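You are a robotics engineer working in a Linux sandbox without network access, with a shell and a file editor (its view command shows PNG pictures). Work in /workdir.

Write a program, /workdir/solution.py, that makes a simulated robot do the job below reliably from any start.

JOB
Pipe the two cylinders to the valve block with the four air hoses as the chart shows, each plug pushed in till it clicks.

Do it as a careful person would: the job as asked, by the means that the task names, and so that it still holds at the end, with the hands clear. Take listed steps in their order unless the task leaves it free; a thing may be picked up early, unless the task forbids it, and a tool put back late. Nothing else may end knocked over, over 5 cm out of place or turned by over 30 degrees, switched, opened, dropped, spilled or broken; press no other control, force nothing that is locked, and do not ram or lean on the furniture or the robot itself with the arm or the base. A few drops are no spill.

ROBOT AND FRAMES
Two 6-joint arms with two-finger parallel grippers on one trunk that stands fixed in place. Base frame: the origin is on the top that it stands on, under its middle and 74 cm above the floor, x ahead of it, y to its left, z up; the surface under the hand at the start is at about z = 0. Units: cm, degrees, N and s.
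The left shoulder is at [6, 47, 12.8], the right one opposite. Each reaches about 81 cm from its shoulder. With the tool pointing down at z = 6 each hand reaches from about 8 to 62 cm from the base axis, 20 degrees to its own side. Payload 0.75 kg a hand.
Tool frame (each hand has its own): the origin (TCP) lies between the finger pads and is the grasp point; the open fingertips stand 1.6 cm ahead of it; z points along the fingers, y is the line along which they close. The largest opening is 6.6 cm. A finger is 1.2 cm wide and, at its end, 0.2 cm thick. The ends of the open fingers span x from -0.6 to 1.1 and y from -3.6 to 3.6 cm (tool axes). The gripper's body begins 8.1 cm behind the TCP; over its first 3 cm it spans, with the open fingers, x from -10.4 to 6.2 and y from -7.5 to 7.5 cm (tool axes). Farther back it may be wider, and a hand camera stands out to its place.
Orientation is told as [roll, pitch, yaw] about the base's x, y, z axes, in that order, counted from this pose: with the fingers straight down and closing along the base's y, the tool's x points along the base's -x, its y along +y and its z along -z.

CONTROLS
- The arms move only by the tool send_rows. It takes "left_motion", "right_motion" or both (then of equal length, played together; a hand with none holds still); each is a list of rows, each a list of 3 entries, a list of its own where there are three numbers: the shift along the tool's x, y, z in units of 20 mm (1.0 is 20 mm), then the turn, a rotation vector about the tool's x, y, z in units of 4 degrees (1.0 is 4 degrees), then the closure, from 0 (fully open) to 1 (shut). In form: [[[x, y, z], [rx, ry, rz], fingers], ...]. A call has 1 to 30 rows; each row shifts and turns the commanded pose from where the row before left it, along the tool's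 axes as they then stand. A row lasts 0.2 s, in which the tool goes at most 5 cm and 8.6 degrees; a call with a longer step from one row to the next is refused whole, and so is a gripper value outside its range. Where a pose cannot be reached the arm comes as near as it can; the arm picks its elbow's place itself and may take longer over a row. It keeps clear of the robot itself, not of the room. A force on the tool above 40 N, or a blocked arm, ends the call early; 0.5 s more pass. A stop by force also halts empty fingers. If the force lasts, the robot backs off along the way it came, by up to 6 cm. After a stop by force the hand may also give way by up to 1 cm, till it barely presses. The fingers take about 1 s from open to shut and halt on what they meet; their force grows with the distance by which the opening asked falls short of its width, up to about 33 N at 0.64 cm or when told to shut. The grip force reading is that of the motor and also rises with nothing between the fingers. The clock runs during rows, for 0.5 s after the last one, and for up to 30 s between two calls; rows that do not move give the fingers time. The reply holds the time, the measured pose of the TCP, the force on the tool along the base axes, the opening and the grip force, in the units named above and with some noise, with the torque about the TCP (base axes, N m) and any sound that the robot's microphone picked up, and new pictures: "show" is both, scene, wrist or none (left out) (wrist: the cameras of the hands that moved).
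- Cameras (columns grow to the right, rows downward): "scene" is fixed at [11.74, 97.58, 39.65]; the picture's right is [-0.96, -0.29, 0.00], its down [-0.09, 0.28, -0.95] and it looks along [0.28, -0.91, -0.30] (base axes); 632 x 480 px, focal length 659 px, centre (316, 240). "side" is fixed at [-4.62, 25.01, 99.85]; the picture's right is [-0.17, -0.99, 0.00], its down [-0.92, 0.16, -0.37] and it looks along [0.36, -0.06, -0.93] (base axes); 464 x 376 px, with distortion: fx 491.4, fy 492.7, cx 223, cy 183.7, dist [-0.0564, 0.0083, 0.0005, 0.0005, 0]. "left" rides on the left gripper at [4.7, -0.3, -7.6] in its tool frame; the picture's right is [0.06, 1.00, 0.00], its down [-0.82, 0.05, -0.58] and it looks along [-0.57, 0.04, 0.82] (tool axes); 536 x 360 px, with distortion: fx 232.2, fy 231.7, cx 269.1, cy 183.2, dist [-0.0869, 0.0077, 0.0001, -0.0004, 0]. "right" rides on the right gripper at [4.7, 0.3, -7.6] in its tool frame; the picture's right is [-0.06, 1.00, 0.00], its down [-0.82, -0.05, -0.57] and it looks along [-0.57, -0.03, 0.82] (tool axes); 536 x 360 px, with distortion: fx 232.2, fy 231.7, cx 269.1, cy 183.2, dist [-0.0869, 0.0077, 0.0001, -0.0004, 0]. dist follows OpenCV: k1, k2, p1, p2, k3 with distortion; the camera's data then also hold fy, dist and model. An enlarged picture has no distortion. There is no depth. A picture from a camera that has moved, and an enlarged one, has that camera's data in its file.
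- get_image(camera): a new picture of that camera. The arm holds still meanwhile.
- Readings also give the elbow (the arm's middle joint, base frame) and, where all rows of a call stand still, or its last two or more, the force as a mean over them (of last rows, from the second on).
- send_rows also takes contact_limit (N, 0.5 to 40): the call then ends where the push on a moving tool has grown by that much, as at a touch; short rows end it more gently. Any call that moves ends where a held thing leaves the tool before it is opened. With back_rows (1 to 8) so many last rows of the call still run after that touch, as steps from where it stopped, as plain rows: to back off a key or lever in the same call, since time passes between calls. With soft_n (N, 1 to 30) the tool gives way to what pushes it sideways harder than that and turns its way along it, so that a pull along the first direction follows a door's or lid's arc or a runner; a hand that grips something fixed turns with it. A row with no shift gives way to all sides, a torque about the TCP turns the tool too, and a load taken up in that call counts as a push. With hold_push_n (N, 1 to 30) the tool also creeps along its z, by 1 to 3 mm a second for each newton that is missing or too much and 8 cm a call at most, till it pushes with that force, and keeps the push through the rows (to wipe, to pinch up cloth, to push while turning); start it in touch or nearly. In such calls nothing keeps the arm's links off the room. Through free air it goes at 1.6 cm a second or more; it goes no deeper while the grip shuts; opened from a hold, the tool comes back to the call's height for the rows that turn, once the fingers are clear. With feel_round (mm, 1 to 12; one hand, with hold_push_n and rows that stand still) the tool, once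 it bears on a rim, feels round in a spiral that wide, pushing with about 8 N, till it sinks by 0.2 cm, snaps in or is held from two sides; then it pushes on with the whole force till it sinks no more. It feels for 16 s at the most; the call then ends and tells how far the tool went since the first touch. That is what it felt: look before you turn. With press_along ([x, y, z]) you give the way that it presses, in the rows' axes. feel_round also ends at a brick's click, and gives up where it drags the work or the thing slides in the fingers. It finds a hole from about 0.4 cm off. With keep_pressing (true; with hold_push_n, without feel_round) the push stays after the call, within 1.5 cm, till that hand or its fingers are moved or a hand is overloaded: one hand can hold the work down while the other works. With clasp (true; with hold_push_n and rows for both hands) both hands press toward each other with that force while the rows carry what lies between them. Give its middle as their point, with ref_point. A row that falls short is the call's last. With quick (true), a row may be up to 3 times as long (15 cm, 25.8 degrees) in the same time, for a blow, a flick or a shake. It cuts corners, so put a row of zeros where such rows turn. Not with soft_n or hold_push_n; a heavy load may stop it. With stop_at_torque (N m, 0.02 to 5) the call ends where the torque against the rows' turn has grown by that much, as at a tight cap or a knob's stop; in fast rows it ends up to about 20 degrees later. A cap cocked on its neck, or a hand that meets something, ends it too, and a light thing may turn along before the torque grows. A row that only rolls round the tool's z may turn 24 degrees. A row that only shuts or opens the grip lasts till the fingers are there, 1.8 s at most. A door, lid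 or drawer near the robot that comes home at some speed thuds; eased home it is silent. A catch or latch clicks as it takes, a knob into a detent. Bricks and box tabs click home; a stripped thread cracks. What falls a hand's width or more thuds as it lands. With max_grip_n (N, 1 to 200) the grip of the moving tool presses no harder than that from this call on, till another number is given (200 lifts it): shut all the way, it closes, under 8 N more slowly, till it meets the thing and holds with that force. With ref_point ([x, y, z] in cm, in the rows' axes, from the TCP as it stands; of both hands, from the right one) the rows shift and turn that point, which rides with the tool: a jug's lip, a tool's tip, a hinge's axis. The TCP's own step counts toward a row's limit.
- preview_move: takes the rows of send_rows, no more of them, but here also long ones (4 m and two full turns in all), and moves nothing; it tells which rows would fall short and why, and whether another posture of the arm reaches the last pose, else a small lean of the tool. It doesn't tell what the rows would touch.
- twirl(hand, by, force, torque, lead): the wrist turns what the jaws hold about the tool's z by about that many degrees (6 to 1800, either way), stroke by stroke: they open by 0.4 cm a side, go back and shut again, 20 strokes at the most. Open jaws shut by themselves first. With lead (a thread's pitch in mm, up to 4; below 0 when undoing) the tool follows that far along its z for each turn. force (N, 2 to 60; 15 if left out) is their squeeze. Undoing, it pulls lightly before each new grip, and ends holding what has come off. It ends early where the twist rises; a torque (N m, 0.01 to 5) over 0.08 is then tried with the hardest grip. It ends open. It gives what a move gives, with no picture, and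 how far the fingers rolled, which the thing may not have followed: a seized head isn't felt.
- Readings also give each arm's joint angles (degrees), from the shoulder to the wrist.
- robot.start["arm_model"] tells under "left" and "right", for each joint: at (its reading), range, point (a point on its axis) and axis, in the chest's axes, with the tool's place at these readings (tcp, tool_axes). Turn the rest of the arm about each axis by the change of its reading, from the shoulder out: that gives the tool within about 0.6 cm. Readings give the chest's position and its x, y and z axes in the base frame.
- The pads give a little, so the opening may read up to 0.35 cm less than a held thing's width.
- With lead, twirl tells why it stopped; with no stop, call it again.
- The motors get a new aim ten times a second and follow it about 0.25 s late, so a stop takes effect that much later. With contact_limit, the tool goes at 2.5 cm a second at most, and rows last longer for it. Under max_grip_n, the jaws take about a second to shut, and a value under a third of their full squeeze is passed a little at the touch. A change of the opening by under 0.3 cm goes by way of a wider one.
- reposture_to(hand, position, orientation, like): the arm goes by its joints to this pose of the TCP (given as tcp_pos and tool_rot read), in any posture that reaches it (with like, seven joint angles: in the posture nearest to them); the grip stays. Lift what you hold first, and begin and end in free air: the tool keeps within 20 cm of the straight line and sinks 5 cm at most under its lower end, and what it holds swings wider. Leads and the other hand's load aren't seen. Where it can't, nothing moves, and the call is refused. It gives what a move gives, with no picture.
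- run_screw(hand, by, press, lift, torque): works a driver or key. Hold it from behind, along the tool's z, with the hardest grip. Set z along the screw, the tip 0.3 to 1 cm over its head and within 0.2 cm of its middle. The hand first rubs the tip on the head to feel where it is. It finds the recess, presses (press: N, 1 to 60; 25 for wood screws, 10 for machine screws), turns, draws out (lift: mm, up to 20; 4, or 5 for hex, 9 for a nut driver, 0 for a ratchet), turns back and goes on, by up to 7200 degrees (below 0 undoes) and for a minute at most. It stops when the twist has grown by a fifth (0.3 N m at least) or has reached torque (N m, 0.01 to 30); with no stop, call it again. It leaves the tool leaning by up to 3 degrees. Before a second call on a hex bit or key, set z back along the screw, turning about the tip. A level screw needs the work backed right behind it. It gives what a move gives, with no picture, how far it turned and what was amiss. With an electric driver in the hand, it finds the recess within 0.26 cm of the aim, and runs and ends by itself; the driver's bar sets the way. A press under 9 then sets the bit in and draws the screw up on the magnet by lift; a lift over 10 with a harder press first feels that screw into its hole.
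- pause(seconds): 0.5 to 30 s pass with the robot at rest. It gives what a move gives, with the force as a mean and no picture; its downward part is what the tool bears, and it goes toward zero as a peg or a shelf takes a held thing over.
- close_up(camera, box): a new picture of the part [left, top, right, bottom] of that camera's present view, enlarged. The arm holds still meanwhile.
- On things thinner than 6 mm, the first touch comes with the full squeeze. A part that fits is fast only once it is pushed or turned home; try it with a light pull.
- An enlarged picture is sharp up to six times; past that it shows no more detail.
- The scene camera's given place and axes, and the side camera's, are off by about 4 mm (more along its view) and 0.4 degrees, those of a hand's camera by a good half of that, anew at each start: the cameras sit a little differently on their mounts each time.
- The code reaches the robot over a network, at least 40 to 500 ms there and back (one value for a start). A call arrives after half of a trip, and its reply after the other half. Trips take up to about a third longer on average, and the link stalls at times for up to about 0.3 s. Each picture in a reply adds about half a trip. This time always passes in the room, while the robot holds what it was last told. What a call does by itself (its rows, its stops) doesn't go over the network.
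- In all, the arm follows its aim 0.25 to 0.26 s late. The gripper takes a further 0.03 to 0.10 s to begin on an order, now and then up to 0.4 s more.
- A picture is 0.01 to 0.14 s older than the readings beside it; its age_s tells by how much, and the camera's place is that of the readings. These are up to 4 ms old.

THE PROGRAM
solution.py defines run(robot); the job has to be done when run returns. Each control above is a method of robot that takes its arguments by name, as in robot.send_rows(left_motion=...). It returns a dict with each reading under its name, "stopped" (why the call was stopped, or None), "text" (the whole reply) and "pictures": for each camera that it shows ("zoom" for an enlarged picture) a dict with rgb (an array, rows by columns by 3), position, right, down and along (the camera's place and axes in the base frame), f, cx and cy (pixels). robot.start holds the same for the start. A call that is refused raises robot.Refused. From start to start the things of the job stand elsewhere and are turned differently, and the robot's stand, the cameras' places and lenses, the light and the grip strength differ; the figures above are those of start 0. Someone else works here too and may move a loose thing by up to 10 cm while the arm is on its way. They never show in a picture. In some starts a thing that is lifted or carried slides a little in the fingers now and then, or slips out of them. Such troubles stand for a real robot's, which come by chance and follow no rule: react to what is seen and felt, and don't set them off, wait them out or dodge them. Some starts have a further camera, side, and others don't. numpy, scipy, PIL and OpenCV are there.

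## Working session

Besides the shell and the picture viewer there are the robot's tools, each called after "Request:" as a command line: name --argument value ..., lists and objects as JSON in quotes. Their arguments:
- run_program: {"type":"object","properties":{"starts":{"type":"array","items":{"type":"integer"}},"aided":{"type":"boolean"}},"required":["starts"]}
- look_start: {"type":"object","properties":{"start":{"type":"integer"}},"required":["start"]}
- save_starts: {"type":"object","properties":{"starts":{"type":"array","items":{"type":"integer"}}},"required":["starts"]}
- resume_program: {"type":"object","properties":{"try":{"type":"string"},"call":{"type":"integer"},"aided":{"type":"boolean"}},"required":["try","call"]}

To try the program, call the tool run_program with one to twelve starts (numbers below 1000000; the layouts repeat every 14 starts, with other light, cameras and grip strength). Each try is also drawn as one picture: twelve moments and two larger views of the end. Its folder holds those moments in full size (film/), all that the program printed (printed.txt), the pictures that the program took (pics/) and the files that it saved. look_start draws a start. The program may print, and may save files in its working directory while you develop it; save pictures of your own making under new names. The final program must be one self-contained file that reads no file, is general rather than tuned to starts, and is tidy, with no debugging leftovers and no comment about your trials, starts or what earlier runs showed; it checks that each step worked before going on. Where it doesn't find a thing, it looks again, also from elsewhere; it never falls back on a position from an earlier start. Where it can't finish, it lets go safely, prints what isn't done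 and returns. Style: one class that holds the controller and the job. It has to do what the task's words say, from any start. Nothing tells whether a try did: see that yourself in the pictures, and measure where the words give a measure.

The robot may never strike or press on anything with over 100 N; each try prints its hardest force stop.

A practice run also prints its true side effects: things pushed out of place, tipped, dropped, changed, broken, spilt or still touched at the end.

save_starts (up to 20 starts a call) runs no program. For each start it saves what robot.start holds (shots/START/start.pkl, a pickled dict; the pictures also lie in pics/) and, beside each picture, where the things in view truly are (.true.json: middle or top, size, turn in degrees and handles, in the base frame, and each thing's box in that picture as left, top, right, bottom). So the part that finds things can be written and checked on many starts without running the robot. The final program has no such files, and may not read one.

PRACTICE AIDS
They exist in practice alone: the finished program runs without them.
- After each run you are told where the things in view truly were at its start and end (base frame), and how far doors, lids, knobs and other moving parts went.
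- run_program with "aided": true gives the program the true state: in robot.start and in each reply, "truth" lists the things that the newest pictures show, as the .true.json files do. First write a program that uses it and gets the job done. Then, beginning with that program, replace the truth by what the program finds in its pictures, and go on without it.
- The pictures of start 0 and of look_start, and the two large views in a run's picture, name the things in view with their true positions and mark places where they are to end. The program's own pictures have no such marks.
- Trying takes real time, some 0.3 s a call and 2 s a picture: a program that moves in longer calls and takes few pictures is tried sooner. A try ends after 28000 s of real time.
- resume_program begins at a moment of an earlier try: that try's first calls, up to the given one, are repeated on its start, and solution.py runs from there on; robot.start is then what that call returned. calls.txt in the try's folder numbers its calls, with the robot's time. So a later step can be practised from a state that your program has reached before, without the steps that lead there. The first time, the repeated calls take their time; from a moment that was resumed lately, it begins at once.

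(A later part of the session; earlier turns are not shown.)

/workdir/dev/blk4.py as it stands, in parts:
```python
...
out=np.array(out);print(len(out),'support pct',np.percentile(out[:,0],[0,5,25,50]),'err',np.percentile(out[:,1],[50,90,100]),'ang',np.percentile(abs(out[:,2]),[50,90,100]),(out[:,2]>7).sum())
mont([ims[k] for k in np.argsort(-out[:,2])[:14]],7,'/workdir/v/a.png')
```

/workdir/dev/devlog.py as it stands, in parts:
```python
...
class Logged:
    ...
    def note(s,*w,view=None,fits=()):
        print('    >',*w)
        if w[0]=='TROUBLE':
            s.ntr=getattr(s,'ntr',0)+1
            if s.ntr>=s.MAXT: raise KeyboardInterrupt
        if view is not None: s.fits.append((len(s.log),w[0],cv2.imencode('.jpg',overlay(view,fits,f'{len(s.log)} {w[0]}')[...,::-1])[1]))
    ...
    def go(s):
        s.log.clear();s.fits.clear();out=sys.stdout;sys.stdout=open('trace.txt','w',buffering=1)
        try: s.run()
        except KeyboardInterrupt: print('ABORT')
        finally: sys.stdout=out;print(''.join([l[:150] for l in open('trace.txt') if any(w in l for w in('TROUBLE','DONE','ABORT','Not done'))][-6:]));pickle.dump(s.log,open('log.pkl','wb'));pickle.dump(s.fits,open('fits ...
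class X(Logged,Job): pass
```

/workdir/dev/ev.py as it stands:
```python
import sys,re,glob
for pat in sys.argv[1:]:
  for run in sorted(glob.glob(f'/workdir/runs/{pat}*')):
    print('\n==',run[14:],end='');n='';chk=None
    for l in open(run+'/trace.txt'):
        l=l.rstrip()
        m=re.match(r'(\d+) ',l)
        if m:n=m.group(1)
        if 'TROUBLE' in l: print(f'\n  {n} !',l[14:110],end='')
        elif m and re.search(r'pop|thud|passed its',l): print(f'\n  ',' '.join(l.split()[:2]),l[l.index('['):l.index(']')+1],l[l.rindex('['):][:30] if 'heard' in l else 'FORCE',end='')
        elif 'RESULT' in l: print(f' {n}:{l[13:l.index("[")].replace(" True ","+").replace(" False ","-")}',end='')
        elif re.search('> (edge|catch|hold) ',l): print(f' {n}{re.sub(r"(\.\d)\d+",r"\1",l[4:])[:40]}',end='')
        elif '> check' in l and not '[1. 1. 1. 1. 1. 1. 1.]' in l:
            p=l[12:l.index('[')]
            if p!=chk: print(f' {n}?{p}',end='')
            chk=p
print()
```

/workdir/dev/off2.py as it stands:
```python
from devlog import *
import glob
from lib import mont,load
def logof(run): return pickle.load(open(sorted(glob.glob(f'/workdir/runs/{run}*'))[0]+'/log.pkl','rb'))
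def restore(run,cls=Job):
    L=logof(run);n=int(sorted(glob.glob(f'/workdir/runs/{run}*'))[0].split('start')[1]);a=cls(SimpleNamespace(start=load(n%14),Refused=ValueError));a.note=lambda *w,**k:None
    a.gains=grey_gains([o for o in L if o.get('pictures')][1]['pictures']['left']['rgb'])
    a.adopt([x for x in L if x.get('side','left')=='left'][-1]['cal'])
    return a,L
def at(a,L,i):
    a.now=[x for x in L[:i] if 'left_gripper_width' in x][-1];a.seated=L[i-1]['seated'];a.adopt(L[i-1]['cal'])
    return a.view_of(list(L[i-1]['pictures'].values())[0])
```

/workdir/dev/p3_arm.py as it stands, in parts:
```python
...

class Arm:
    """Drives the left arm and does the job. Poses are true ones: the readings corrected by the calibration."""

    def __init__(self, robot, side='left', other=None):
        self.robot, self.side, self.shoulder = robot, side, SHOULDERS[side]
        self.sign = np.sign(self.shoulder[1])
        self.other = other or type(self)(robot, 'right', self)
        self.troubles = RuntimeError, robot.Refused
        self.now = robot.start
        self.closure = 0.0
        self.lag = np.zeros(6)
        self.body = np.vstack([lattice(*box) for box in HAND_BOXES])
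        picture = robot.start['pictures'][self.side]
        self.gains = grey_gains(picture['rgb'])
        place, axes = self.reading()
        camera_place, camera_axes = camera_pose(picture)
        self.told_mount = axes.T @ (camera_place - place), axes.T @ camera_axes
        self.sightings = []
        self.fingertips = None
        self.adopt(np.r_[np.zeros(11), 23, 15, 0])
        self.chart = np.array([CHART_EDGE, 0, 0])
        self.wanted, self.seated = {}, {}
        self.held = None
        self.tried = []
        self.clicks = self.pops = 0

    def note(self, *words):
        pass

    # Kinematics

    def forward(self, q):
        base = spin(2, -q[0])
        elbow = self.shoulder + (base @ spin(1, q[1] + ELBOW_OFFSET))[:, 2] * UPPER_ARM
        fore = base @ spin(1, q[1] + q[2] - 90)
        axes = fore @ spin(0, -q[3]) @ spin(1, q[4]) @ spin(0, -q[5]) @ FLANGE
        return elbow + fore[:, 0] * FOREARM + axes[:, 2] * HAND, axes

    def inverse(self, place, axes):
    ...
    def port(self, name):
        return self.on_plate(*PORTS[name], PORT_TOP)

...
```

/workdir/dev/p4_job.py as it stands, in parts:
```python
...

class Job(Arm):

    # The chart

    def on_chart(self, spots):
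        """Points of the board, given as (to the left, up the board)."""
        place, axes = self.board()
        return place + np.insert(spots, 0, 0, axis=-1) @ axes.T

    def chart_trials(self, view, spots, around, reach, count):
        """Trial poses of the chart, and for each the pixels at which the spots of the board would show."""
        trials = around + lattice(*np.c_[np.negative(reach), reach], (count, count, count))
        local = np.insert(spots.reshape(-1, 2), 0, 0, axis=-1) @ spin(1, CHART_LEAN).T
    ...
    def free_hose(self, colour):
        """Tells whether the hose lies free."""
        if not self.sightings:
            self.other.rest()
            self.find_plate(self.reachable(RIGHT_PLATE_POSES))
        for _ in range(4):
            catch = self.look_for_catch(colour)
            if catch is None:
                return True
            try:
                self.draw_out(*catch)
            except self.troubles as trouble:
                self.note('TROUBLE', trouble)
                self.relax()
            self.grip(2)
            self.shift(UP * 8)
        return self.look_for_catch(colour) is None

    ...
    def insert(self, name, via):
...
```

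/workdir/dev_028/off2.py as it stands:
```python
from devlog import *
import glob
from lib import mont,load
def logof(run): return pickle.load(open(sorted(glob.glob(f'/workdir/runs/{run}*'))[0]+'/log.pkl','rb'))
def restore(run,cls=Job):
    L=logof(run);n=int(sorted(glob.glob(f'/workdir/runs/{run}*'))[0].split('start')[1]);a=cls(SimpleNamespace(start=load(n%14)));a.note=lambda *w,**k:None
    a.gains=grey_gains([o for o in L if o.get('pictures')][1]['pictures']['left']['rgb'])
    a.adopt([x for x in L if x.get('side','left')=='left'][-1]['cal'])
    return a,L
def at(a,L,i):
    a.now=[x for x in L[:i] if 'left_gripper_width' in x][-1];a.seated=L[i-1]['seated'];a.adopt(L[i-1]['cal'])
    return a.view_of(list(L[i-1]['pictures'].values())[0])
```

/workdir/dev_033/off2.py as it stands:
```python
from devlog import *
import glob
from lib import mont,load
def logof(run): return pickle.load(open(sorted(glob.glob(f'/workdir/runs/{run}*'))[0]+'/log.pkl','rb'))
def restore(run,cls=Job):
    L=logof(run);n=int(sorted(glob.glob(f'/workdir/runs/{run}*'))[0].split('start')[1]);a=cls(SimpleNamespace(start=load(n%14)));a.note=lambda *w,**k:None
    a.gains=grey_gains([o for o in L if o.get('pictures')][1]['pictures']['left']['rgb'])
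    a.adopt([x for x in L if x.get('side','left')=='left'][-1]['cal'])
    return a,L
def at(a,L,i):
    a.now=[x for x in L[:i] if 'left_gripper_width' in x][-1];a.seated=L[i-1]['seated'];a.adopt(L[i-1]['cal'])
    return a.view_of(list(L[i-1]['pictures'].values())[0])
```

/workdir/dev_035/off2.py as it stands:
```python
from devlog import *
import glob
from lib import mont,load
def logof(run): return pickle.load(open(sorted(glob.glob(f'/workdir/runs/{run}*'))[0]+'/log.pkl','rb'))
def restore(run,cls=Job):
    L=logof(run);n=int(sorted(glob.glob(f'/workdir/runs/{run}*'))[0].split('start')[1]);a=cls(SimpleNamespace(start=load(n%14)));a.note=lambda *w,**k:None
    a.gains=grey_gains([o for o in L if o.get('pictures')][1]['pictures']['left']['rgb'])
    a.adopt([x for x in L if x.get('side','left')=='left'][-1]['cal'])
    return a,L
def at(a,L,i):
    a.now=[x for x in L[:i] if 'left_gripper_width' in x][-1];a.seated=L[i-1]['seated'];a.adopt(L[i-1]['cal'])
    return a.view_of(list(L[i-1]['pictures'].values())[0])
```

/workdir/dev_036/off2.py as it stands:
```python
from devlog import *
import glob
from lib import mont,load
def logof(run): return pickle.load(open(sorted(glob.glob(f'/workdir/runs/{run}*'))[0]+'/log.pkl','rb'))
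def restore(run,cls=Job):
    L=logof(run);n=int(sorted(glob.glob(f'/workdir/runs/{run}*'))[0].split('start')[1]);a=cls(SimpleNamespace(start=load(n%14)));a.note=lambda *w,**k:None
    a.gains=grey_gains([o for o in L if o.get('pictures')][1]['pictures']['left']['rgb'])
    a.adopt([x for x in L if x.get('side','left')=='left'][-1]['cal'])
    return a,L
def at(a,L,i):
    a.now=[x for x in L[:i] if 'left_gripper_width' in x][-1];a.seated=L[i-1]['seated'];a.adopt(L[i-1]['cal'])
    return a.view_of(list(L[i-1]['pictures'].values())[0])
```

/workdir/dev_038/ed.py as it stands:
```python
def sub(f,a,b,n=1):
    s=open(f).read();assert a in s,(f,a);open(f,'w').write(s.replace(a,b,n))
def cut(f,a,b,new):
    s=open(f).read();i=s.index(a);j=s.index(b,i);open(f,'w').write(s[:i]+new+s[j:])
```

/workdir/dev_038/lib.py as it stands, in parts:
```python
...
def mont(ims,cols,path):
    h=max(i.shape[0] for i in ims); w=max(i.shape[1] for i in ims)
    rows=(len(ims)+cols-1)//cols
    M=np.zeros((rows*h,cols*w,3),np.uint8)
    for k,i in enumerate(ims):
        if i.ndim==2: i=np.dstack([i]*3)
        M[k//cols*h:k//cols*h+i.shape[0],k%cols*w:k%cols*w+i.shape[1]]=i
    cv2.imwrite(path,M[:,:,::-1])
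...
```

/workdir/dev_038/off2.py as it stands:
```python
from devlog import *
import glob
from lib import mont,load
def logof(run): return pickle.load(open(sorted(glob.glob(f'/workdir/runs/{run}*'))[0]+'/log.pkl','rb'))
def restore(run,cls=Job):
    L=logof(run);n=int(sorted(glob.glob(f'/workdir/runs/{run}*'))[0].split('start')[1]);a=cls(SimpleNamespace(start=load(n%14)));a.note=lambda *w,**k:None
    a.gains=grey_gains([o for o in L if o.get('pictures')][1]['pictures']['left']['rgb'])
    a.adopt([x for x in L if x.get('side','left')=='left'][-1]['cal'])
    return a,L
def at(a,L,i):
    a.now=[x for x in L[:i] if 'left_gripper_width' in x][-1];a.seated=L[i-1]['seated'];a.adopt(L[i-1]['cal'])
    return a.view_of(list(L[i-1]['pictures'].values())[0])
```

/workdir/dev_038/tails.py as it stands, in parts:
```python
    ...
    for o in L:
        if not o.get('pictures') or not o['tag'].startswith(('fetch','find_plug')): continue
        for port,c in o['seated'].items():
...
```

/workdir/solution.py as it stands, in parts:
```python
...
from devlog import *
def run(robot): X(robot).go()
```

```bash
cd /workdir/dev; cat > build.py <<'EOF'
"""Concatenates the dev parts into the one-class program."""
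import re,sys,ast
parts=[open(f'/workdir/dev/{n}.py').read() for n in ('p1_geo','p2_see','p3_arm','p4_job')]
s='\n\n'.join(re.sub(r'^from p\d_\w+ import \*\n+','',p).rstrip('\n')+'\n' for p in parts)
s=s.replace('\n\nclass Job(Arm):\n\n','\n').replace('class Arm:','class HoseFitter:')
s=re.sub(r'    def (note|shot)\(self.*\n        pass\n\n','',s)
s=re.sub(r'^ *(if .*: )?self\.(note\(|shot\(|dbg = ).*\n','',s,flags=re.M)
s=re.sub(r"^ *(global DBG|print\('DONE').*\n",'',s,flags=re.M)
s=re.sub(r', dbg=\(.*\)\)\n',')\n',s)
s=re.sub(r'\n{3,}(    )',r'\n\n\1',s)
s=open('/workdir/dev/head.txt').read()+s+'\n\ndef run(robot):\n    HoseFitter(robot).run()\n'
t=ast.parse(s)
names={}
for n in ast.walk(t):
    if isinstance(n,ast.Name): names.setdefault(n.id,[0,0])[isinstance(n.ctx,ast.Load)]+=1
    if isinstance(n,ast.Attribute): names.setdefault(n.attr,[0,0])[isinstance(n.ctx,ast.Load)]+=1
    if isinstance(n,ast.FunctionDef): names.setdefault(n.name,[0,0])[0]+=1
    if isinstance(n,ast.alias): names.setdefault(n.asname or n.name,[0,0])[0]+=1
print('unused:',[k for k,(a,b) in names.items() if not b and k not in('_','__init__')])
for f in ast.walk(t):
    if isinstance(f,ast.FunctionDef):
        st={n.id for n in ast.walk(f) if isinstance(n,ast.Name) and isinstance(n.ctx,ast.Store)}|{n.name for n in ast.walk(f) if isinstance(n,ast.ExceptHandler) and n.name}|{a.arg for a in f.args.args}
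        ld={n.id for n in ast.walk(f) if isinstance(n,ast.Name) and isinstance(n.ctx,ast.Load)}
        if st-ld-{'_','self'}: print('unused in',f.name,st-ld-{'_','self'})
print('long:',[i+1 for i,l in enumerate(s.split('\n')) if len(l)>120],'lines',s.count('\n'))
open(sys.argv[1] if len(sys.argv)>1 else '/workdir/dev/built.py','w').write(s)
EOF
cat > head.txt <<'EOF'
"""Pipes two cylinders to a valve block with four air hoses, as the chart behind them shows.

The left arm calibrates itself on the ports, reads the chart, frees any hose that is caught under it (the other
hand holds the chart meanwhile), pushes each plug in till it clicks, and at last looks at every port.
"""
EOF
cat > stub.py <<'EOF'
import sys; sys.path.insert(0,'/workdir/dev')
from devlog import *
def run(robot): X(robot).go()
EOF
cat > /tmp/e1.py <<'EOF'
from ed import *
import re
s=open('p4_job.py').read()
s=s.replace("                self.note('TROUBLE', trouble)\n                print('Trouble:', trouble)\n","                self.note('TROUBLE', trouble)\n")
s=s.replace("self.note('TROUBLE', trouble)","self.report(trouble)")
open('p4_job.py','w').write(s)
sub('p3_arm.py',"    # Kinematics\n","    def report(self, trouble):\n        self.note('TROUBLE', trouble)\n        print(f\"At {self.now['time']:.0f} s: {trouble}\")\n\n    # Kinematics\n")
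EOF
PYTHONPATH=. python /tmp/e1.py; python build.py; sed -i "s/('fetch','find_plug')/('fetch','find_plug','sighted_plugs')/" tails.py; python tails.py 040; python ev.py 040
```

```text
unused: []
unused in sight_ports {'miss'}
unused in sighted_plugs {'x'}
long: [339, 368, 409, 429, 470, 491, 649, 816, 865, 866, 910, 1106, 1107, 1134, 1197, 1216, 1224, 1371, 1442, 1499, 1535] lines 1608
040_start25  LIFT DOWN:[21  4  1] 2:[18 22  1] 1:[25 28  1] LID UP:[26 22  1]
040_start28  LIFT DOWN:[19 12  1] 2:[18 26  1] 1:[28 22  1] LID UP:[11 18  1]
040_start29  LIFT DOWN:[24 11  1] 2:[28 23  1] 1:[23 26  1] LID UP:[28 31  1]
040_start30  LIFT DOWN:[24  7  1] 2:[18 22  1] 1:[21 24  1]
040_start31  LIFT DOWN:[21 10  1] 2:[21 21  1] 1:[23 24  1] LID UP:[25 25  1]
040_start33  LIFT DOWN:[21  8  1] 2:[20 22  1]
040_start34  LIFT DOWN:[24 10  1] 2:[22 26  1] 1:[21 22  1] LID UP:[34 22  1]
040_start36  LIFT DOWN:[19  7  1] 2:[20 24  1] 1:[22 28  1] LID UP:[27 24  1]

== 040_start25 21> edge red 1.1 1.8 27.1 23> catch 1.1 [-0.1  9.6   0.3 ] 23> hold [22.6 -5.8  0.3 ] [-0.0 -1.    0. 115:LIFT DOWN+ 160:4+
  178 ! the plug has slipped in the fingers 209:2+ 243:LIFT UP+ 298:1+ 328:LID DOWN+ 365:LID UP+ 403:3+
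== 040_start28 21> edge red 1.1 3.3 27.2 23> catch 1.1 [-0.1  5.4  0.3 ] 23> hold [ 23.4 -10.1   0.3 ] [-0.0 -1.   
  114 ! stopped in row 1 (left hand): the held thing left the tool; the commanded pose is now the measur
  145 ! another hose lies between the fingers 207:LIFT DOWN+ 246:4+
  265 ! the plug has slipped in the fingers 299:2+ 329:LIFT UP+ 362:1+ 384?LID DOWN 
   401 lead<bear [-0.71  4.97  8.51] ['heard: pop'] 421:1+
   462 lead<bear [-0.81  4.88  8.55] ['heard: pop'] 486:1-
  488 ! the plug has slipped in the fingers
  507 ! the plug has slipped in the fingers 544:1+ 577:LID DOWN-
  579 ! the plug has slipped in the fingers
  597 ! the plug has slipped in the fingers 631:LID DOWN+ 668:LID UP+
  681 ! the plug is out of reach
== 040_start29 56:LIFT DOWN+ 82?4 
   105 lead<bear [  4.85 -17.15  11.28] ['heard: pop'] 125:LIFT DOWN+ 173:4+ 208:2+ 230?LIFT UP 
  244 ! the plug is not between the fingers 278:1+ 311:LID DOWN+ 361:LID UP- 380:LID UP+ 413:3+ 427?4  441> edge yellow 1.0 1.0 23.2 445> catch 0.7 [-0.4 20.8  0.3] 445> hold [16.0  8.4  0.3 ] [-0.6 -0.7 -0. 
  454 ! the hose could not be taken 461> catch 0.9 [-0.0 20.8   0.3 ] 461> hold [16.6  8.1  0.3 ] [-0.6 -0.8 -0. 
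  470 ! the hose could not be taken 475> catch 0.7 [-0.4 20.8  0.3] 475> hold [16.3  7.8  0.3 ] [-0.7  -0.7 -0.
   485 tow<take_hose [20.48 30.89  3.75] ['heard: pop'] 520?2 
  555 ! another hose lies between the fingers
  579 ! another hose lies between the fingers 626:2+
  644 ! the plug sits too awkwardly in the fingers 684:LIFT UP- 699:LIFT UP+
   704 check_port<check_all [-6.85 -4.12 21.34] ['heard: pop'] 705?LIFT DOWN  709?4  713?2 
   714 check_port<check_all [-2.81 19.03 20.72] ['heard: thud']
== 040_start30 21> edge blue 0.8 0.4 -27.4 36> catch 0.3 [ -0.4  -19.3   0.3 ] 38> catch 0.2 [ -0.4  -19.1   0.3 ] 73:LIFT DOWN+ 97?4 
   118 lead<relax [  4.89 -16.34   7.98] ['heard: pop'] 140:LIFT DOWN+ 191:4+ 234:2+ 269:LIFT UP+ 306:1+ 334:LID DOWN+
  369 ! another hose lies between the fingers
   399 swing_tail<connect [12.  21.3 35.9] ['heard: thud']
  399 ! stopped in row 25 (left hand): the held thing left the tool; the commanded pose is now the measu 418?LID UP 
  424 ! no red plug was found within reach
  452 ! no red plug was found within reach
  477 ! no red plug was found within reach
  502 ! no red plug was found within reach
  527 ! no red plug was found within reach
  552 ! no red plug was found within reach
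== 040_start31 21> edge blue 1.2 0.5 29.5 58:LIFT DOWN+ 116:4+ 154:2+ 186:LIFT UP+ 220:1+ 253:LID DOWN+ 291:LID UP+ 322:3+
== 040_start33 21> edge blue 0.8 4.0 -26.4 36> catch 1.1 [ -0.1 -19.1   0.3 ] 36> hold [23.9 -3.8   0.3 ] [0.0 1.   0.   116:LIFT DOWN+ 151:4+ 183:2+ 214:LIFT UP+
   245 swing_tail<connect [ 13.76 -17.02  16.11] FORCE
  245 ! stopped in row 10 (left hand): the force on the tool passed its limit at 40 N (the readings are 
   247 let_go<connect_all [13.66 32.67 11.49] ['heard: pop'] 252?LIFT DOWN  260?4 
  281 ! the plug has slipped in the fingers
  301 ! the plug is not seen between the fingers
  321 ! the plug has slipped in the fingers
  341 ! the plug is not seen between the fingers
  361 ! the plug is not seen between the fingers
  381 ! the plug is not seen between the fingers
  402 ! the plug is not seen between the fingers
== 040_start34 54:LIFT DOWN+ 87:4+ 119:2+ 151:LIFT UP+ 189:1+ 243:LID DOWN+ 283:LID UP+ 307?3 
   327 lead<bear [-1.67 15.89  7.51] ['heard: pop'] 347:LID UP+
   391 lead<relax [-1.69 16.01  7.52] ['heard: pop'] 412:LID UP+ 443:3+ 449?LIFT DOWN  453?4 
== 040_start36 52:LIFT DOWN+ 93:4+ 123:2+
  147 ! the plug has slipped in the fingers 180:LIFT UP+ 210:1+ 244:LID DOWN+ 279:LID UP+ 301?3 
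  326 ! the plug does not come out 357?LID UP 
   370 lead<bear [-0.27 17.38  7.29] ['heard: pop'] 390:LID UP+ 422:3+
```

```bash
cd /workdir/runs; f(){ awk -v a=$2 -v b=$3 '/^[0-9]+ /{n=$1} n>=a&&n<=b' $1/trace.txt | cut -c1-170; }; echo 29; f 040_start29 59 82 | grep -v "sighted_plugs<find_plug [0-9]"; echo; f 040_start29 211 246 | grep -v "sighted_plugs<find_plug [0-9]"; echo 30; f 040_start30 76 97| grep -v "sighted_plugs<find_plug [0-9]"
```

```text
29
59 release<insert 94.4 [  1.85 -14.18   8.52] F [0.3, -4.6, -2.0] w 2.38   
60 release<insert 95.6 [  1.71 -14.31  17.42] F [0.5, -1.3, -2.7] w 2.38   
62 PIC sighted_plugs<find_plug ('blue', array([18.9, 16.9,  0.7]), 90)  
    > plug 0.85 [24.49 11.03  0.65] 88 0 None
64 PIC sighted_plugs<find_plug ('red', array([23.4, 20.4,  0.7]), 90)  
    > plug 0.76 [45.18 17.4   0.65] -96 0 False
66 PIC sighted_plugs<find_plug ('yellow', array([13. , 11.7,  0.6]), 90)  
    > plug 1.01 [24.5  11.11  0.65] 88 0 None
    > plug 0.71 [24.45  8.07  0.65] 48 0 5.2
67 close_in<find_plug 112.3 [23.9   7.86  8.81] F [-1.1, -0.2, 1.3] w 6.54   
68 PIC close_in<find_plug ('black', array([24.3, 10.8,  0.8]), 83)  
    > near 1.03 [43.5  26.85  0.65] [0.17 0.98 0.  ]
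70 PIC sighted_plugs<find_plug ('yellow', array([13. , 11.7,  0.6]), 90)  
    > plug 1.01 [24.36 10.78  0.65] 88 0 None
    > plug 0.99 [-10.04  40.77   0.65] 88 0 False
    > plug 0.87 [-8.08 23.14  0.65] -80 0 False
    > plug 0.79 [-8.01 27.46  0.65] 72 0 False
72 PIC sighted_plugs<find_plug ('black', array([  5.5, -16.5,   5.9]), 3)  
    > plug 0.92 [-9.21 22.57  0.65] -72 0 None
    > plug 0.85 [24.37 10.98  0.65] 88 0 None
    > plug 0.76 [ -4.08 -36.56   0.65] 88 0 False
    > plug 0.75 [-8.66 27.36  0.65] 64 0 False
74 PIC sighted_plugs<find_plug ('red', array([23.4, 20.4,  0.7]), 90)  
    > plug 0.75 [24.43 10.78  0.65] 96 0 None
76 PIC sighted_plugs<find_plug ('black', array([  5.5, -16.5,   5.9]), 3)  
    > plug 0.83 [-17.08 -10.73   0.65] 80 0 None
    > plug 0.77 [24.24 11.01  0.65] 88 0 None
    > plug 0.74 [-20.39  32.37   0.65] -64 0 False
    > plug 0.72 [23.7   7.34  0.65] -88 1 3.0
77 close_in<find_plug 138.0 [22.78  8.11  8.53] F [-3.0, 2.0, 0.9] w 6.54   
78 PIC close_in<find_plug ('black', array([24.3, 10.8,  0.8]), 83)  
    > near 0.98 [43.43 26.92  0.65] [0.17 0.98 0.  ]
80 PIC sighted_plugs<find_plug ('black', array([  5.5, -16.5,   5.9]), 3)  
    > plug 0.99 [24.56 11.37  0.65] 96 0 None
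    > plug 0.9 [ -1.17 -36.55   0.65] 88 0 False
    > plug 0.86 [  2.59 -41.89   0.65] -16 0 False
    > plug 0.78 [ -0.15 -42.64   0.65] -72 0 False
81 check_port<connect 148.8 [-12.25   7.21  20.88] F [-0.4, -3.0, 0.6] w 0.96   
82 PIC check_port<connect ('yellow', array([13. , 11.7,  0.6]), 90)  
    > check 4 [0.07 0.39 0.45 0.46 0.   0.   0.  ] 45

211 release<insert 325.8 [-3.86  3.38  8.96] F [0.4, -1.2, -2.8] w 2.37   
212 release<insert 327.2 [-3.92  3.6  17.81] F [0.0, -0.9, -2.0] w 2.37   
214 PIC sighted_plugs<find_plug ('blue', array([17.5, 17. ,  0.7]), 90)  
    > plug 1.01 [28.   23.21  0.65] 40 0 None
216 PIC sighted_plugs<find_plug ('red', array([23.1, 20.5,  0.7]), 90)  
    > plug 1.1 [27.91 22.97  0.65] 40 0 None
218 PIC sighted_plugs<find_plug ('yellow', array([0. , 1.7, 5.9]), 3)  
220 PIC sighted_plugs<find_plug ('yellow', array([0. , 1.7, 5.9]), 3)  
    > plug 0.96 [28.02 23.13  0.65] 40 0 None
222 PIC sighted_plugs<find_plug ('black', array([ 0. , -5.5,  5.9]), 3)  
224 PIC sighted_plugs<find_plug ('red', array([23.1, 20.5,  0.7]), 90)  
    > plug 1.17 [27.9  23.12  0.65] 40 0 None
226 PIC sighted_plugs<find_plug ('yellow', array([0. , 1.7, 5.9]), 3)  
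228 PIC sighted_plugs<find_plug ('black', array([  5.6, -16.6,   5.9]), 2)  
    > plug 0.93 [  2.11 -45.25   0.65] -176 0 False
    > plug 0.7 [  2.3  -43.34   0.65] 176 0 False
    > plug 0.65 [28.34 23.61  0.65] 40 0 False
    > plug 0.62 [12.41  8.51  0.65] -144 0 False
229 check_port<connect 356.7 [-3.71  0.94 20.83] F [2.2, -3.8, 1.3] w 0.95   
230 PIC check_port<connect ('yellow', array([0. , 1.7, 5.9]), 3)  
    > check LIFT UP [0.   0.   0.   0.   1.   0.95 1.  ] 45
231 check_port<connect 358.8 [ 5.29 -0.03 21.  ] F [-1.7, 3.7, -1.6] w 0.95   
232 PIC check_port<connect ('yellow', array([0. , 1.7, 5.9]), 3)  
    > check LIFT UP [0. 0. 0. 0. 0. 0. 0.] 44
233 check_port<connect 361.0 [11.6  -4.37 21.03] F [-3.1, 4.0, -1.9] w 0.95   
234 PIC check_port<connect ('black', array([ 0. , -5.5,  5.9]), 3)  
    > check LIFT UP [0. 0. 0. 0. 0. 0. 0.] 44
    > entry LIFT UP (6.468772808811739, -110)
235 take_standing<reseat 364.5 [  0.59 -12.14  17.74] F [4.2, -4.0, -1.6] w 2.36   
236 take_standing<reseat 366.3 [  0.94 -12.55   9.36] F [1.7, -1.5, 3.1] w 2.34   
237 take_standing<reseat 367.9 [ -0.46 -15.34   6.49] F [-1.6, 3.3, 1.9] w 2.38   
238 creep<take_standing 368.8 [ -0.38 -15.5    6.66] F [0.1, 1.7, -1.4] w 2.38   
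239 take_standing<reseat 370.0 [ -0.41 -15.54   6.67] F [-0.9, 0.8, -3.2] w 0.0   
240 lead<relax 371.0 [ -0.42 -15.6    6.74] F [-0.2, 0.2, 1.1] w 0.0   
241 lead<relax 371.9 [ -0.39 -15.64   6.78] F [-1.2, 3.8, 0.0] w 0.0   
242 release<reseat 373.1 [ -0.37 -15.65   6.76] F [-0.9, 2.4, 1.1] w 2.4   
243 release<reseat 374.4 [  0.73 -12.67   8.45] F [1.4, -4.6, -3.2] w 2.4   
244 release<reseat 375.6 [  0.66 -12.35  17.35] F [0.2, -1.2, -2.3] w 2.4   
    > TROUBLE the plug is not between the fingers
245 lead<relax 376.4 [  0.59 -12.33  17.39] F [-0.5, -0.2, -1.3] w 2.4   
246 let_go<connect_all 377.3 [  0.59 -12.33  17.4 ] F [-0.3, -0.2, -1.0] w 2.4   
30
76 release<insert 114.5 [  1.91 -14.46   8.18] F [1.3, -5.2, -1.4] w 2.36   
77 release<insert 115.7 [  1.84 -14.23  17.09] F [0.0, -0.4, -3.2] w 2.36   
79 PIC sighted_plugs<find_plug ('yellow', array([13. , 13.4,  0.6]), 90)  
81 PIC sighted_plugs<find_plug ('red', array([22.2, 25.3,  0.7]), 90)  
    > plug 0.9 [24.49  7.19  0.65] 72 0 None
    > plug 0.64 [45.21 17.27  0.65] -104 0 False
    > plug 0.63 [ 4.56 60.48  0.65] -136 0 False
83 PIC sighted_plugs<find_plug ('yellow', array([13. , 13.4,  0.6]), 90)  
    > plug 1.07 [24.62  7.74  0.65] 88 0 None
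    > plug 0.73 [23.53  3.89  0.65] -120 0 7.4
84 close_in<find_plug 130.5 [23.37  4.62  8.97] F [1.0, 0.0, 0.9] w 6.58   
85 PIC close_in<find_plug ('black', array([24.4,  7.4,  0.7]), 88)  
    > near 0.84 [52.17 22.3   0.65] [0.03 1.   0.  ]
87 PIC sighted_plugs<find_plug ('yellow', array([13. , 13.4,  0.6]), 90)  
    > plug 0.9 [24.45  7.31  0.65] 88 0 None
    > plug 0.83 [23.84  3.94  0.65] -112 1 None
89 PIC sighted_plugs<find_plug ('black', array([  5.6, -16.5,   5.8]), 1)  
    > plug 0.99 [24.42  7.64  0.65] 88 0 None
    > plug 0.64 [23.49  4.11  0.65] -120 1 False
91 PIC sighted_plugs<find_plug ('red', array([22.2, 25.3,  0.7]), 90)  
93 PIC sighted_plugs<find_plug ('black', array([  5.6, -16.5,   5.8]), 1)  
    > plug 0.84 [-20.01  22.55   0.65] -72 0 False
    > plug 0.76 [24.26  7.37  0.65] 88 0 None
    > plug 0.76 [23.81  4.01  0.65] -88 1 3.3
    > plug 0.64 [-20.04  26.55   0.65] -8 0 False
94 close_in<find_plug 152.6 [23.05  4.69  8.57] F [-4.1, 2.2, 0.1] w 6.58   
95 PIC close_in<find_plug ('black', array([24.4,  7.4,  0.7]), 88)  
    > near 0.97 [52.17 22.35  0.65] [0.03 1.   0.  ]
96 check_port<connect 160.0 [-12.35   6.95  20.56] F [2.1, -2.8, 1.4] w 0.95   
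97 PIC check_port<connect ('yellow', array([13. , 13.4,  0.6]), 90)  
    > check 4 [0.13 0.59 0.63 0.64 0.   0.   0.  ] 45
```

```bash
cd /workdir/dev; cat > multi.py <<'EOF'
import sys
from off2 import *
ims=[];cache={}
for a in sys.argv[2:]:
    run,cs=a.split(':');L=cache.setdefault(run,None) or logof(run);cache[run]=L
    for c in cs.split(','):
        o=L[int(c)-1];im=list(o['pictures'].values())[0]['rgb'].copy()
        im=np.clip((im/255.)**.7*255,0,255).astype(np.uint8)
        cv2.putText(im,f"{run[4:]} {c} {o['tag']}",(3,15),0,.5,(255,0,255),2);ims.append(im)
mont(ims,int(sys.argv[1]),'/workdir/v/a.png')
EOF
grep -n "PIC sighted" ../runs/040_start29/trace.txt | head -30 | cut -c1-90; grep "PIC sighted" ../runs/040_start30/trace.txt | head -12| cut -c1-90
```

```text
33:23 PIC sighted_plugs<find_plug ('blue', array([17.1, 13.5,  0.6]), 90)  
96:62 PIC sighted_plugs<find_plug ('blue', array([18.9, 16.9,  0.7]), 90)  
99:64 PIC sighted_plugs<find_plug ('red', array([23.4, 20.4,  0.7]), 90)  
102:66 PIC sighted_plugs<find_plug ('yellow', array([13. , 11.7,  0.6]), 90)  
109:70 PIC sighted_plugs<find_plug ('yellow', array([13. , 11.7,  0.6]), 90)  
115:72 PIC sighted_plugs<find_plug ('black', array([  5.5, -16.5,   5.9]), 3)  
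121:74 PIC sighted_plugs<find_plug ('red', array([23.4, 20.4,  0.7]), 90)  
124:76 PIC sighted_plugs<find_plug ('black', array([  5.5, -16.5,   5.9]), 3)  
133:80 PIC sighted_plugs<find_plug ('black', array([  5.5, -16.5,   5.9]), 3)  
212:131 PIC sighted_plugs<find_plug ('blue', array([19.6, 16.8,  0.7]), 90)  
220:136 PIC sighted_plugs<find_plug ('red', array([23.1, 20.5,  0.7]), 90)  
289:179 PIC sighted_plugs<find_plug ('blue', array([17.3, 16.9,  0.7]), 90)  
345:214 PIC sighted_plugs<find_plug ('blue', array([17.5, 17. ,  0.7]), 90)  
348:216 PIC sighted_plugs<find_plug ('red', array([23.1, 20.5,  0.7]), 90)  
351:218 PIC sighted_plugs<find_plug ('yellow', array([0. , 1.7, 5.9]), 3)  
353:220 PIC sighted_plugs<find_plug ('yellow', array([0. , 1.7, 5.9]), 3)  
356:222 PIC sighted_plugs<find_plug ('black', array([ 0. , -5.5,  5.9]), 3)  
358:224 PIC sighted_plugs<find_plug ('red', array([23.1, 20.5,  0.7]), 90)  
361:226 PIC sighted_plugs<find_plug ('yellow', array([0. , 1.7, 5.9]), 3)  
363:228 PIC sighted_plugs<find_plug ('black', array([  5.6, -16.6,   5.9]), 2)  
393:249 PIC sighted_plugs<find_plug ('blue', array([17.5, 17. ,  0.7]), 90)  
450:284 PIC sighted_plugs<find_plug ('red', array([23. , 20.6,  0.7]), 90)  
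506:317 PIC sighted_plugs<find_plug ('blue', array([ 5.7, 16.5,  5.9]), 5)  
611:386 PIC sighted_plugs<find_plug ('blue', array([ 5.7, 16.5,  5.9]), 4)  
844:536 PIC sighted_plugs<find_plug ('blue', array([ 5.7, 16.5,  5.9]), 3)  
848:538 PIC sighted_plugs<find_plug ('blue', array([ 5.7, 16.5,  5.9]), 3)  
852:540 PIC sighted_plugs<find_plug ('blue', array([0. , 5.3, 5.9]), 3)  
856:542 PIC sighted_plugs<find_plug ('red', array([-0.8, 16.4,  5.9]), 4)  
860:544 PIC sighted_plugs<find_plug ('black', array([ 0. , -5.3,  5.9]), 3)  
864:546 PIC sighted_plugs<find_plug ('blue', array([ 5.7, 16.5,  5.9]), 3)  
41 PIC sighted_plugs<find_plug ('yellow', array([13. , 13.4,  0.6]), 90)  
79 PIC sighted_plugs<find_plug ('yellow', array([13. , 13.4,  0.6]), 90)  
81 PIC sighted_plugs<find_plug ('red', array([22.2, 25.3,  0.7]), 90)  
83 PIC sighted_plugs<find_plug ('yellow', array([13. , 13.4,  0.6]), 90)  
87 PIC sighted_plugs<find_plug ('yellow', array([13. , 13.4,  0.6]), 90)  
89 PIC sighted_plugs<find_plug ('black', array([  5.6, -16.5,   5.8]), 1)  
91 PIC sighted_plugs<find_plug ('red', array([22.2, 25.3,  0.7]), 90)  
93 PIC sighted_plugs<find_plug ('black', array([  5.6, -16.5,   5.8]), 1)  
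146 PIC sighted_plugs<find_plug ('yellow', array([13. , 13.4,  0.6]), 90)  
148 PIC sighted_plugs<find_plug ('red', array([22.1, 25.5,  0.7]), 90)  
150 PIC sighted_plugs<find_plug ('black', array([23.5,  5.8,  0.8]), 85)  
197 PIC sighted_plugs<find_plug ('blue', array([14.3, 13.7,  0.7]), 90)  
```

```bash
cd /workdir/runs; f(){ awk -v a=$2 -v b=$3 '/^[0-9]+ /{n=$1} n>=a&&n<=b' $1/trace.txt | cut -c1-150; }; f 040_start30 338 402 | grep -v "sighted_plugs<find_plug [0-9]\|creep\|set_down"; echo 33; f 040_start33 217 247 | grep -v "sighted_plugs<find_plug [0-9]\|creep\|set_down"
```

```text
338 release<insert 488.7 [ 7.51 21.57 16.72] F [0.4, -0.5, -2.7] w 2.39   
340 PIC sighted_plugs<find_plug ('blue', array([ 5.7, 16.5,  5.9]), 4)  
    > plug 1.19 [10.9   4.31  0.65] 48 0 None
    > plug 1.11 [11.24  1.59  0.65] 64 0 1.5
342 PIC sighted_plugs<find_plug ('blue', array([ 5.7, 16.5,  5.9]), 4)  
    > plug 0.93 [11.26  4.38  0.65] 64 0 4.0
    > plug 0.68 [11.12  1.02  0.65] -80 0 False
    > plug 0.67 [10.01 -1.41  1.45] -104 0 False
344 PIC sighted_plugs<find_plug ('blue', array([0. , 5.3, 5.9]), 3)  
    > plug 1.17 [10.97  4.54  0.65] 40 0 None
    > plug 1.07 [11.32  1.66  0.65] 64 0 1.3
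346 PIC sighted_plugs<find_plug ('blue', array([ 5.7, 16.5,  5.9]), 4)  
    > plug 0.62 [10.09 -1.48  1.45] -72 0 False
348 PIC sighted_plugs<find_plug ('black', array([ 0. , -5.5,  5.9]), 3)  
    > plug 1.15 [11.35  1.81  0.65] 64 0 1.2
    > plug 0.71 [  2.53 -38.58   0.65] 176 0 False
    > plug 0.69 [11.32  4.85  0.65] 32 0 False
350 PIC sighted_plugs<find_plug ('blue', array([ 5.7, 16.5,  5.9]), 4)  
352 PIC sighted_plugs<find_plug ('blue', array([0. , 5.3, 5.9]), 3)  
    > plug 0.82 [11.15  4.59  0.65] 48 0 None
    > plug 0.68 [11.49  2.19  0.65] 32 0 False
353 close_in<find_plug 518.0 [10.93  1.27  8.77] F [-2.7, 3.4, 1.2] w 6.53   
354 PIC close_in<find_plug ('red', array([11.3,  1.8,  0.7]), 90)  
    > near 1.13 [38.78 16.46  0.65] [0.44 0.9  0.  ]
355 PIC measure_lying<close_in ('red', array([11.3,  1.8,  0.7]), 90)  
    > lying [38.78 16.38  0.65] [0.31 0.95 0.  ] 0.88 clutter [0.15 0.   0.09]
356 part_hoses<close_in 521.2 [12.2   4.18  4.02] F [0.0, -0.5, 1.9] w 0.7   
    > down [-0.03 -0.08 -0.04]
361 part_hoses<close_in 525.5 [12.95  4.23  1.89] F [5.4, -1.7, 3.8] w 4.34   
362 part_hoses<close_in 526.6 [12.4   4.05  5.37] F [-0.3, -0.4, -2.7] w 4.42   
363 close_in<find_plug 527.7 [10.81  1.1   8.62] F [-0.5, -0.2, -3.3] w 6.58   
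364 PIC close_in<find_plug ('red', array([11.3,  1.8,  0.7]), 90)  
    > near 1.06 [37.97 19.62  1.45] [0.77 0.64 0.  ]
365 close_in<find_plug 529.6 [10.49  4.36  9.67] F [4.3, -5.5, -1.2] w 6.58   
366 PIC close_in<find_plug ('red', array([10.4,  5. ,  1.1]), 65)  
    > near 1.22 [37.94 19.74  1.45] [0.77 0.64 0.  ]
367 PIC measure_lying<close_in ('red', array([10.4,  5. ,  1.1]), 65)  
    > lying [37.98 19.66  1.39] [ 0.71  0.7  -0.  ] 0.75 clutter [0. 0. 0.]
    > grasp 4.7 22 65
368 take<connect 532.3 [10.25  4.43  5.07] F [0.3, -0.1, 1.5] w 2.94   
369 PIC measure_lying<take ('red', array([10.4,  5. ,  1.1]), 65)  
    > lying [37.95 19.66  1.37] [ 0.7   0.72 -0.  ] 0.86 clutter [0.12 0.45 0.  ]
    > TROUBLE another hose lies between the fingers
370 lead<relax 533.4 [10.27  4.36  5.  ] F [0.3, -2.0, 0.7] w 2.94   
371 let_go<connect_all 534.2 [10.21  4.48  5.03] F [-3.0, 2.1, 0.3] w 2.42   
372 let_go<connect_all 535.2 [10.12  4.49 10.54] F [1.3, -0.8, -2.7] w 2.42   
374 PIC sighted_plugs<find_plug ('blue', array([ 5.7, 16.5,  5.9]), 3)  
    > plug 1.15 [11.26  1.67  0.65] 72 1 1.0
    > plug 1.04 [10.39  5.02  1.45] 56 0 3.2
376 PIC sighted_plugs<find_plug ('blue', array([ 5.7, 16.5,  5.9]), 3)  
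    > plug 1.15 [11.16  1.47  0.65] 72 1 1.3
378 PIC sighted_plugs<find_plug ('blue', array([0. , 5.3, 5.9]), 3)  
    > plug 1.09 [11.26  1.69  0.65] 72 1 1.0
    > plug 0.99 [10.55  5.    1.45] 48 0 3.5
380 PIC sighted_plugs<find_plug ('blue', array([ 5.7, 16.5,  5.9]), 3)  
382 PIC sighted_plugs<find_plug ('black', array([ 0. , -5.5,  5.9]), 3)  
    > plug 0.81 [10.39  5.04  1.45] 48 0 4.0
    > plug 0.72 [11.3   1.42  0.65] 72 1 0.9
    > plug 0.63 [  2.48 -38.49   0.65] 0 0 False
384 PIC sighted_plugs<find_plug ('blue', array([ 5.7, 16.5,  5.9]), 3)  
386 PIC sighted_plugs<find_plug ('blue', array([0. , 5.3, 5.9]), 3)  
    > plug 1.15 [11.36  1.7   0.65] 72 1 0.7
    > plug 0.92 [10.42  5.18  1.45] 64 0 1.9
387 close_in<find_plug 563.5 [9.87 4.36 9.57] F [-3.7, 2.5, 0.0] w 6.62   
388 PIC close_in<find_plug ('red', array([10.4,  5. ,  1.1]), 65)  
    > near 1.19 [37.9  19.68  1.45] [0.67 0.74 0.  ]
389 PIC measure_lying<close_in ('red', array([10.4,  5. ,  1.1]), 65)  
    > lying [37.98 19.69  1.41] [ 0.71  0.71 -0.  ] 0.74 clutter [0. 0. 0.]
    > grasp 4.7 22 65
390 take<connect 566.3 [10.4   4.36  4.95] F [-0.4, -0.2, 1.8] w 2.89   
391 PIC measure_lying<take ('red', array([10.4,  5. ,  1.1]), 65)  
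    > lying [37.93 19.65  1.35] [ 0.7   0.72 -0.  ] 0.87 clutter [0. 0. 0.]
    > down [ 0.2  -0.06  0.17]
396 take<connect 571.0 [10.16  4.27  2.24] F [-1.5, 2.0, 5.8] w 1.17   
397 take<connect 572.2 [10.02  4.33  8.55] F [1.8, 0.3, -2.4] w 1.15   
398 PIC check_hold<take ('red', array([10.1,  5.1,  7.3]), 71)  
    > held [-0.01  0.01  0.14] 42.9 1.6 0.46 sh [0.13 0.  ]
399 swing_tail<connect 578.8 [12.  21.3 35.9] F [-2.2, 0.6, -0.7] w 0.0  stopped in row 25 (left hand): the held thing left the tool; the commanded po
    > TROUBLE stopped in row 25 (left hand): the held thing left the tool; the commanded pose is now the measured one
400 lead<relax 579.6 [12.11 21.39 35.76] F [-2.5, 2.1, -2.7] w 0.0   
401 let_go<connect_all 580.8 [12.08 21.44 35.75] F [-2.4, 1.1, -1.8] w 2.4   
402 let_go<connect_all 581.8 [12.32 21.3  41.28] F [-3.8, 1.3, -4.8] w 2.4   
33
217 release<insert 371.5 [ -4.13 -13.62   8.31] F [0.7, -4.9, -1.9] w 2.35   
218 release<insert 372.9 [ -4.05 -13.39  17.28] F [1.0, -0.2, -2.6] w 2.35   
    > leg -0.0 [ 91.   1. 112. -71.  42.  90.]
220 PIC sighted_plugs<find_plug ('red', array([24.1, 25.3,  0.7]), 90)  
    > plug 0.92 [  7.58 -11.02   1.45] -112 0 0.9
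    > plug 0.68 [ 11.5  -14.96   0.65] 120 0 False
222 PIC sighted_plugs<find_plug ('red', array([24.1, 25.3,  0.7]), 90)  
224 PIC sighted_plugs<find_plug ('yellow', array([0. , 1.7, 5.8]), 2)  
    > plug 1.18 [ 13.14 -18.35   0.65] -64 0 4.4
    > plug 0.68 [ 11.72 -13.75   0.65] -96 0 False
    > plug 0.64 [ 12.58 -10.05   0.65] 80 0 False
    > plug 0.63 [18.34  1.01  0.65] 32 0 False
226 PIC sighted_plugs<find_plug ('yellow', array([0. , 1.7, 5.8]), 2)  
    > plug 0.94 [ 13.08 -18.47   0.65] -64 0 4.4
    > plug 0.89 [  7.54 -11.     1.45] -112 0 0.9
228 PIC sighted_plugs<find_plug ('black', array([ 0. , -5.5,  5.9]), 2)  
    > plug 0.85 [  7.65 -10.91   1.45] -120 0 0.9
230 PIC sighted_plugs<find_plug ('red', array([24.1, 25.3,  0.7]), 90)  
232 PIC sighted_plugs<find_plug ('yellow', array([0. , 1.7, 5.8]), 2)  
233 close_in<find_plug 401.8 [ 12.52 -17.53   8.25] F [-5.2, 6.3, 0.5] w 6.56   
234 PIC close_in<find_plug ('blue', array([ 13.1, -18.2,   0.6]), 90)  
    > near 1.18 [35.04 -4.59  0.65] [ 0.44 -0.9   0.  ]
235 PIC measure_lying<close_in ('blue', array([ 13.1, -18.2,   0.6]), 90)  
    > lying [35.01 -4.48  0.61] [ 0.46 -0.89 -0.  ] 1.0 clutter [0. 0. 0.]
    > grasp 4.6 -42 60
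236 take<connect 405.0 [ 13.27 -17.81   4.31] F [-1.3, -0.5, 2.8] w 3.64   
237 PIC measure_lying<take ('blue', array([ 13.1, -18.2,   0.6]), 90)  
    > lying [35.01 -4.51  0.66] [ 0.47 -0.89  0.  ] 0.99 clutter [0. 0. 0.]
    > down [-0.1  -0.13  0.1 ]
242 take<connect 410.7 [ 13.47 -17.53   1.53] F [-4.8, 4.4, 3.3] w 1.17   
243 take<connect 412.1 [ 13.91 -16.98   7.2 ] F [0.8, -1.1, -3.7] w 1.17   
244 PIC check_hold<take ('blue', array([ 13.7, -17.9,   6.3]), 89)  
    > held [0.28 0.07 0.14] 58.9 -0.5 0.55 sh [-0.02  0.  ]
245 swing_tail<connect 415.8 [ 13.76 -17.02  16.11] F [-1.9, 1.9, -1.6] w 1.17  stopped in row 10 (left hand): the force on the tool passed its limit 
    > TROUBLE stopped in row 10 (left hand): the force on the tool passed its limit at 40 N (the readings are from after the stop); the commanded pose
246 lead<relax 416.8 [ 13.7  -17.14  16.18] F [-0.7, 1.7, -1.7] w 1.17   
247 let_go<connect_all 423.7 [13.66 32.67 11.49] F [-0.6, -0.3, 1.9] w 1.17   ['heard: pop']
```

```bash
cd /workdir/dev; python multi.py 4 040_start30:341,343,373,375,403,405,407,409 040_start33:221,223,225,227 2>&1 | tail -3; grep -h "PIC" ../runs/040_start30/trace.txt | awk '$1>338&&$1<412{printf "%s:%s ",$1,$3}'; echo;  grep -h "PIC" ../runs/040_start33/trace.txt | awk '$1>215&&$1<250{printf "%s:%s ",$1,$3}'
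```

```text
    o=L[int(c)-1];im=list(o['pictures'].values())[0]['rgb'].copy()
                     ~~~~~~~~~~~~~~~~~~~~~~~~~~~~^^^
IndexError: list index out of range
340:sighted_plugs<find_plug 342:sighted_plugs<find_plug 344:sighted_plugs<find_plug 346:sighted_plugs<find_plug 348:sighted_plugs<find_plug 350:sighted_plugs<find_plug 352:sighted_plugs<find_plug 354:close_in<find_plug 355:measure_lying<close_in 364:close_in<find_plug 366:close_in<find_plug 367:measure_lying<close_in 369:measure_lying<take 374:sighted_plugs<find_plug 376:sighted_plugs<find_plug 378:sighted_plugs<find_plug 380:sighted_plugs<find_plug 382:sighted_plugs<find_plug 384:sighted_plugs<find_plug 386:sighted_plugs<find_plug 388:close_in<find_plug 389:measure_lying<close_in 391:measure_lying<take 398:check_hold<take 404:sighted_plugs<find_plug 406:sighted_plugs<find_plug 408:sighted_plugs<find_plug 410:sighted_plugs<find_plug 
220:sighted_plugs<find_plug 222:sighted_plugs<find_plug 224:sighted_plugs<find_plug 226:sighted_plugs<find_plug 228:sighted_plugs<find_plug 230:sighted_plugs<find_plug 232:sighted_plugs<find_plug 234:close_in<find_plug 235:measure_lying<close_in 237:measure_lying<take 244:check_hold<take 
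```

```bash
cd /workdir/dev; python multi.py 3 040_start30:41,146,197,276,340,404 040_start33:220,224,226 2>&1 | tail -3;grep -h "PIC sighted" ../runs/040_start30/trace.txt | awk '{printf "%s ",$1}'
```

```text
    o=L[int(c)-1];im=list(o['pictures'].values())[0]['rgb'].copy()
                     ~~~~~~~~~~~~~~~~~~~~~~~~~~~~^^^
IndexError: list index out of range
41 79 81 83 87 89 91 93 146 148 150 197 240 275 312 340 342 344 346 348 350 352 374 376 378 380 382 384 386 404 406 408 410 412 414 416 429 431 433 435 437 439 441 457 459 461 463 465 467 469 482 484 486 488 490 492 494 507 509 511 513 515 517 519 532 534 536 538 540 542 544 
```

```bash
cd /workdir/dev; python multi.py 3 040_start30:41,146,197,275,340,404 040_start33:220,224,226 2>&1 | tail -3
```

```text
(no output)
```

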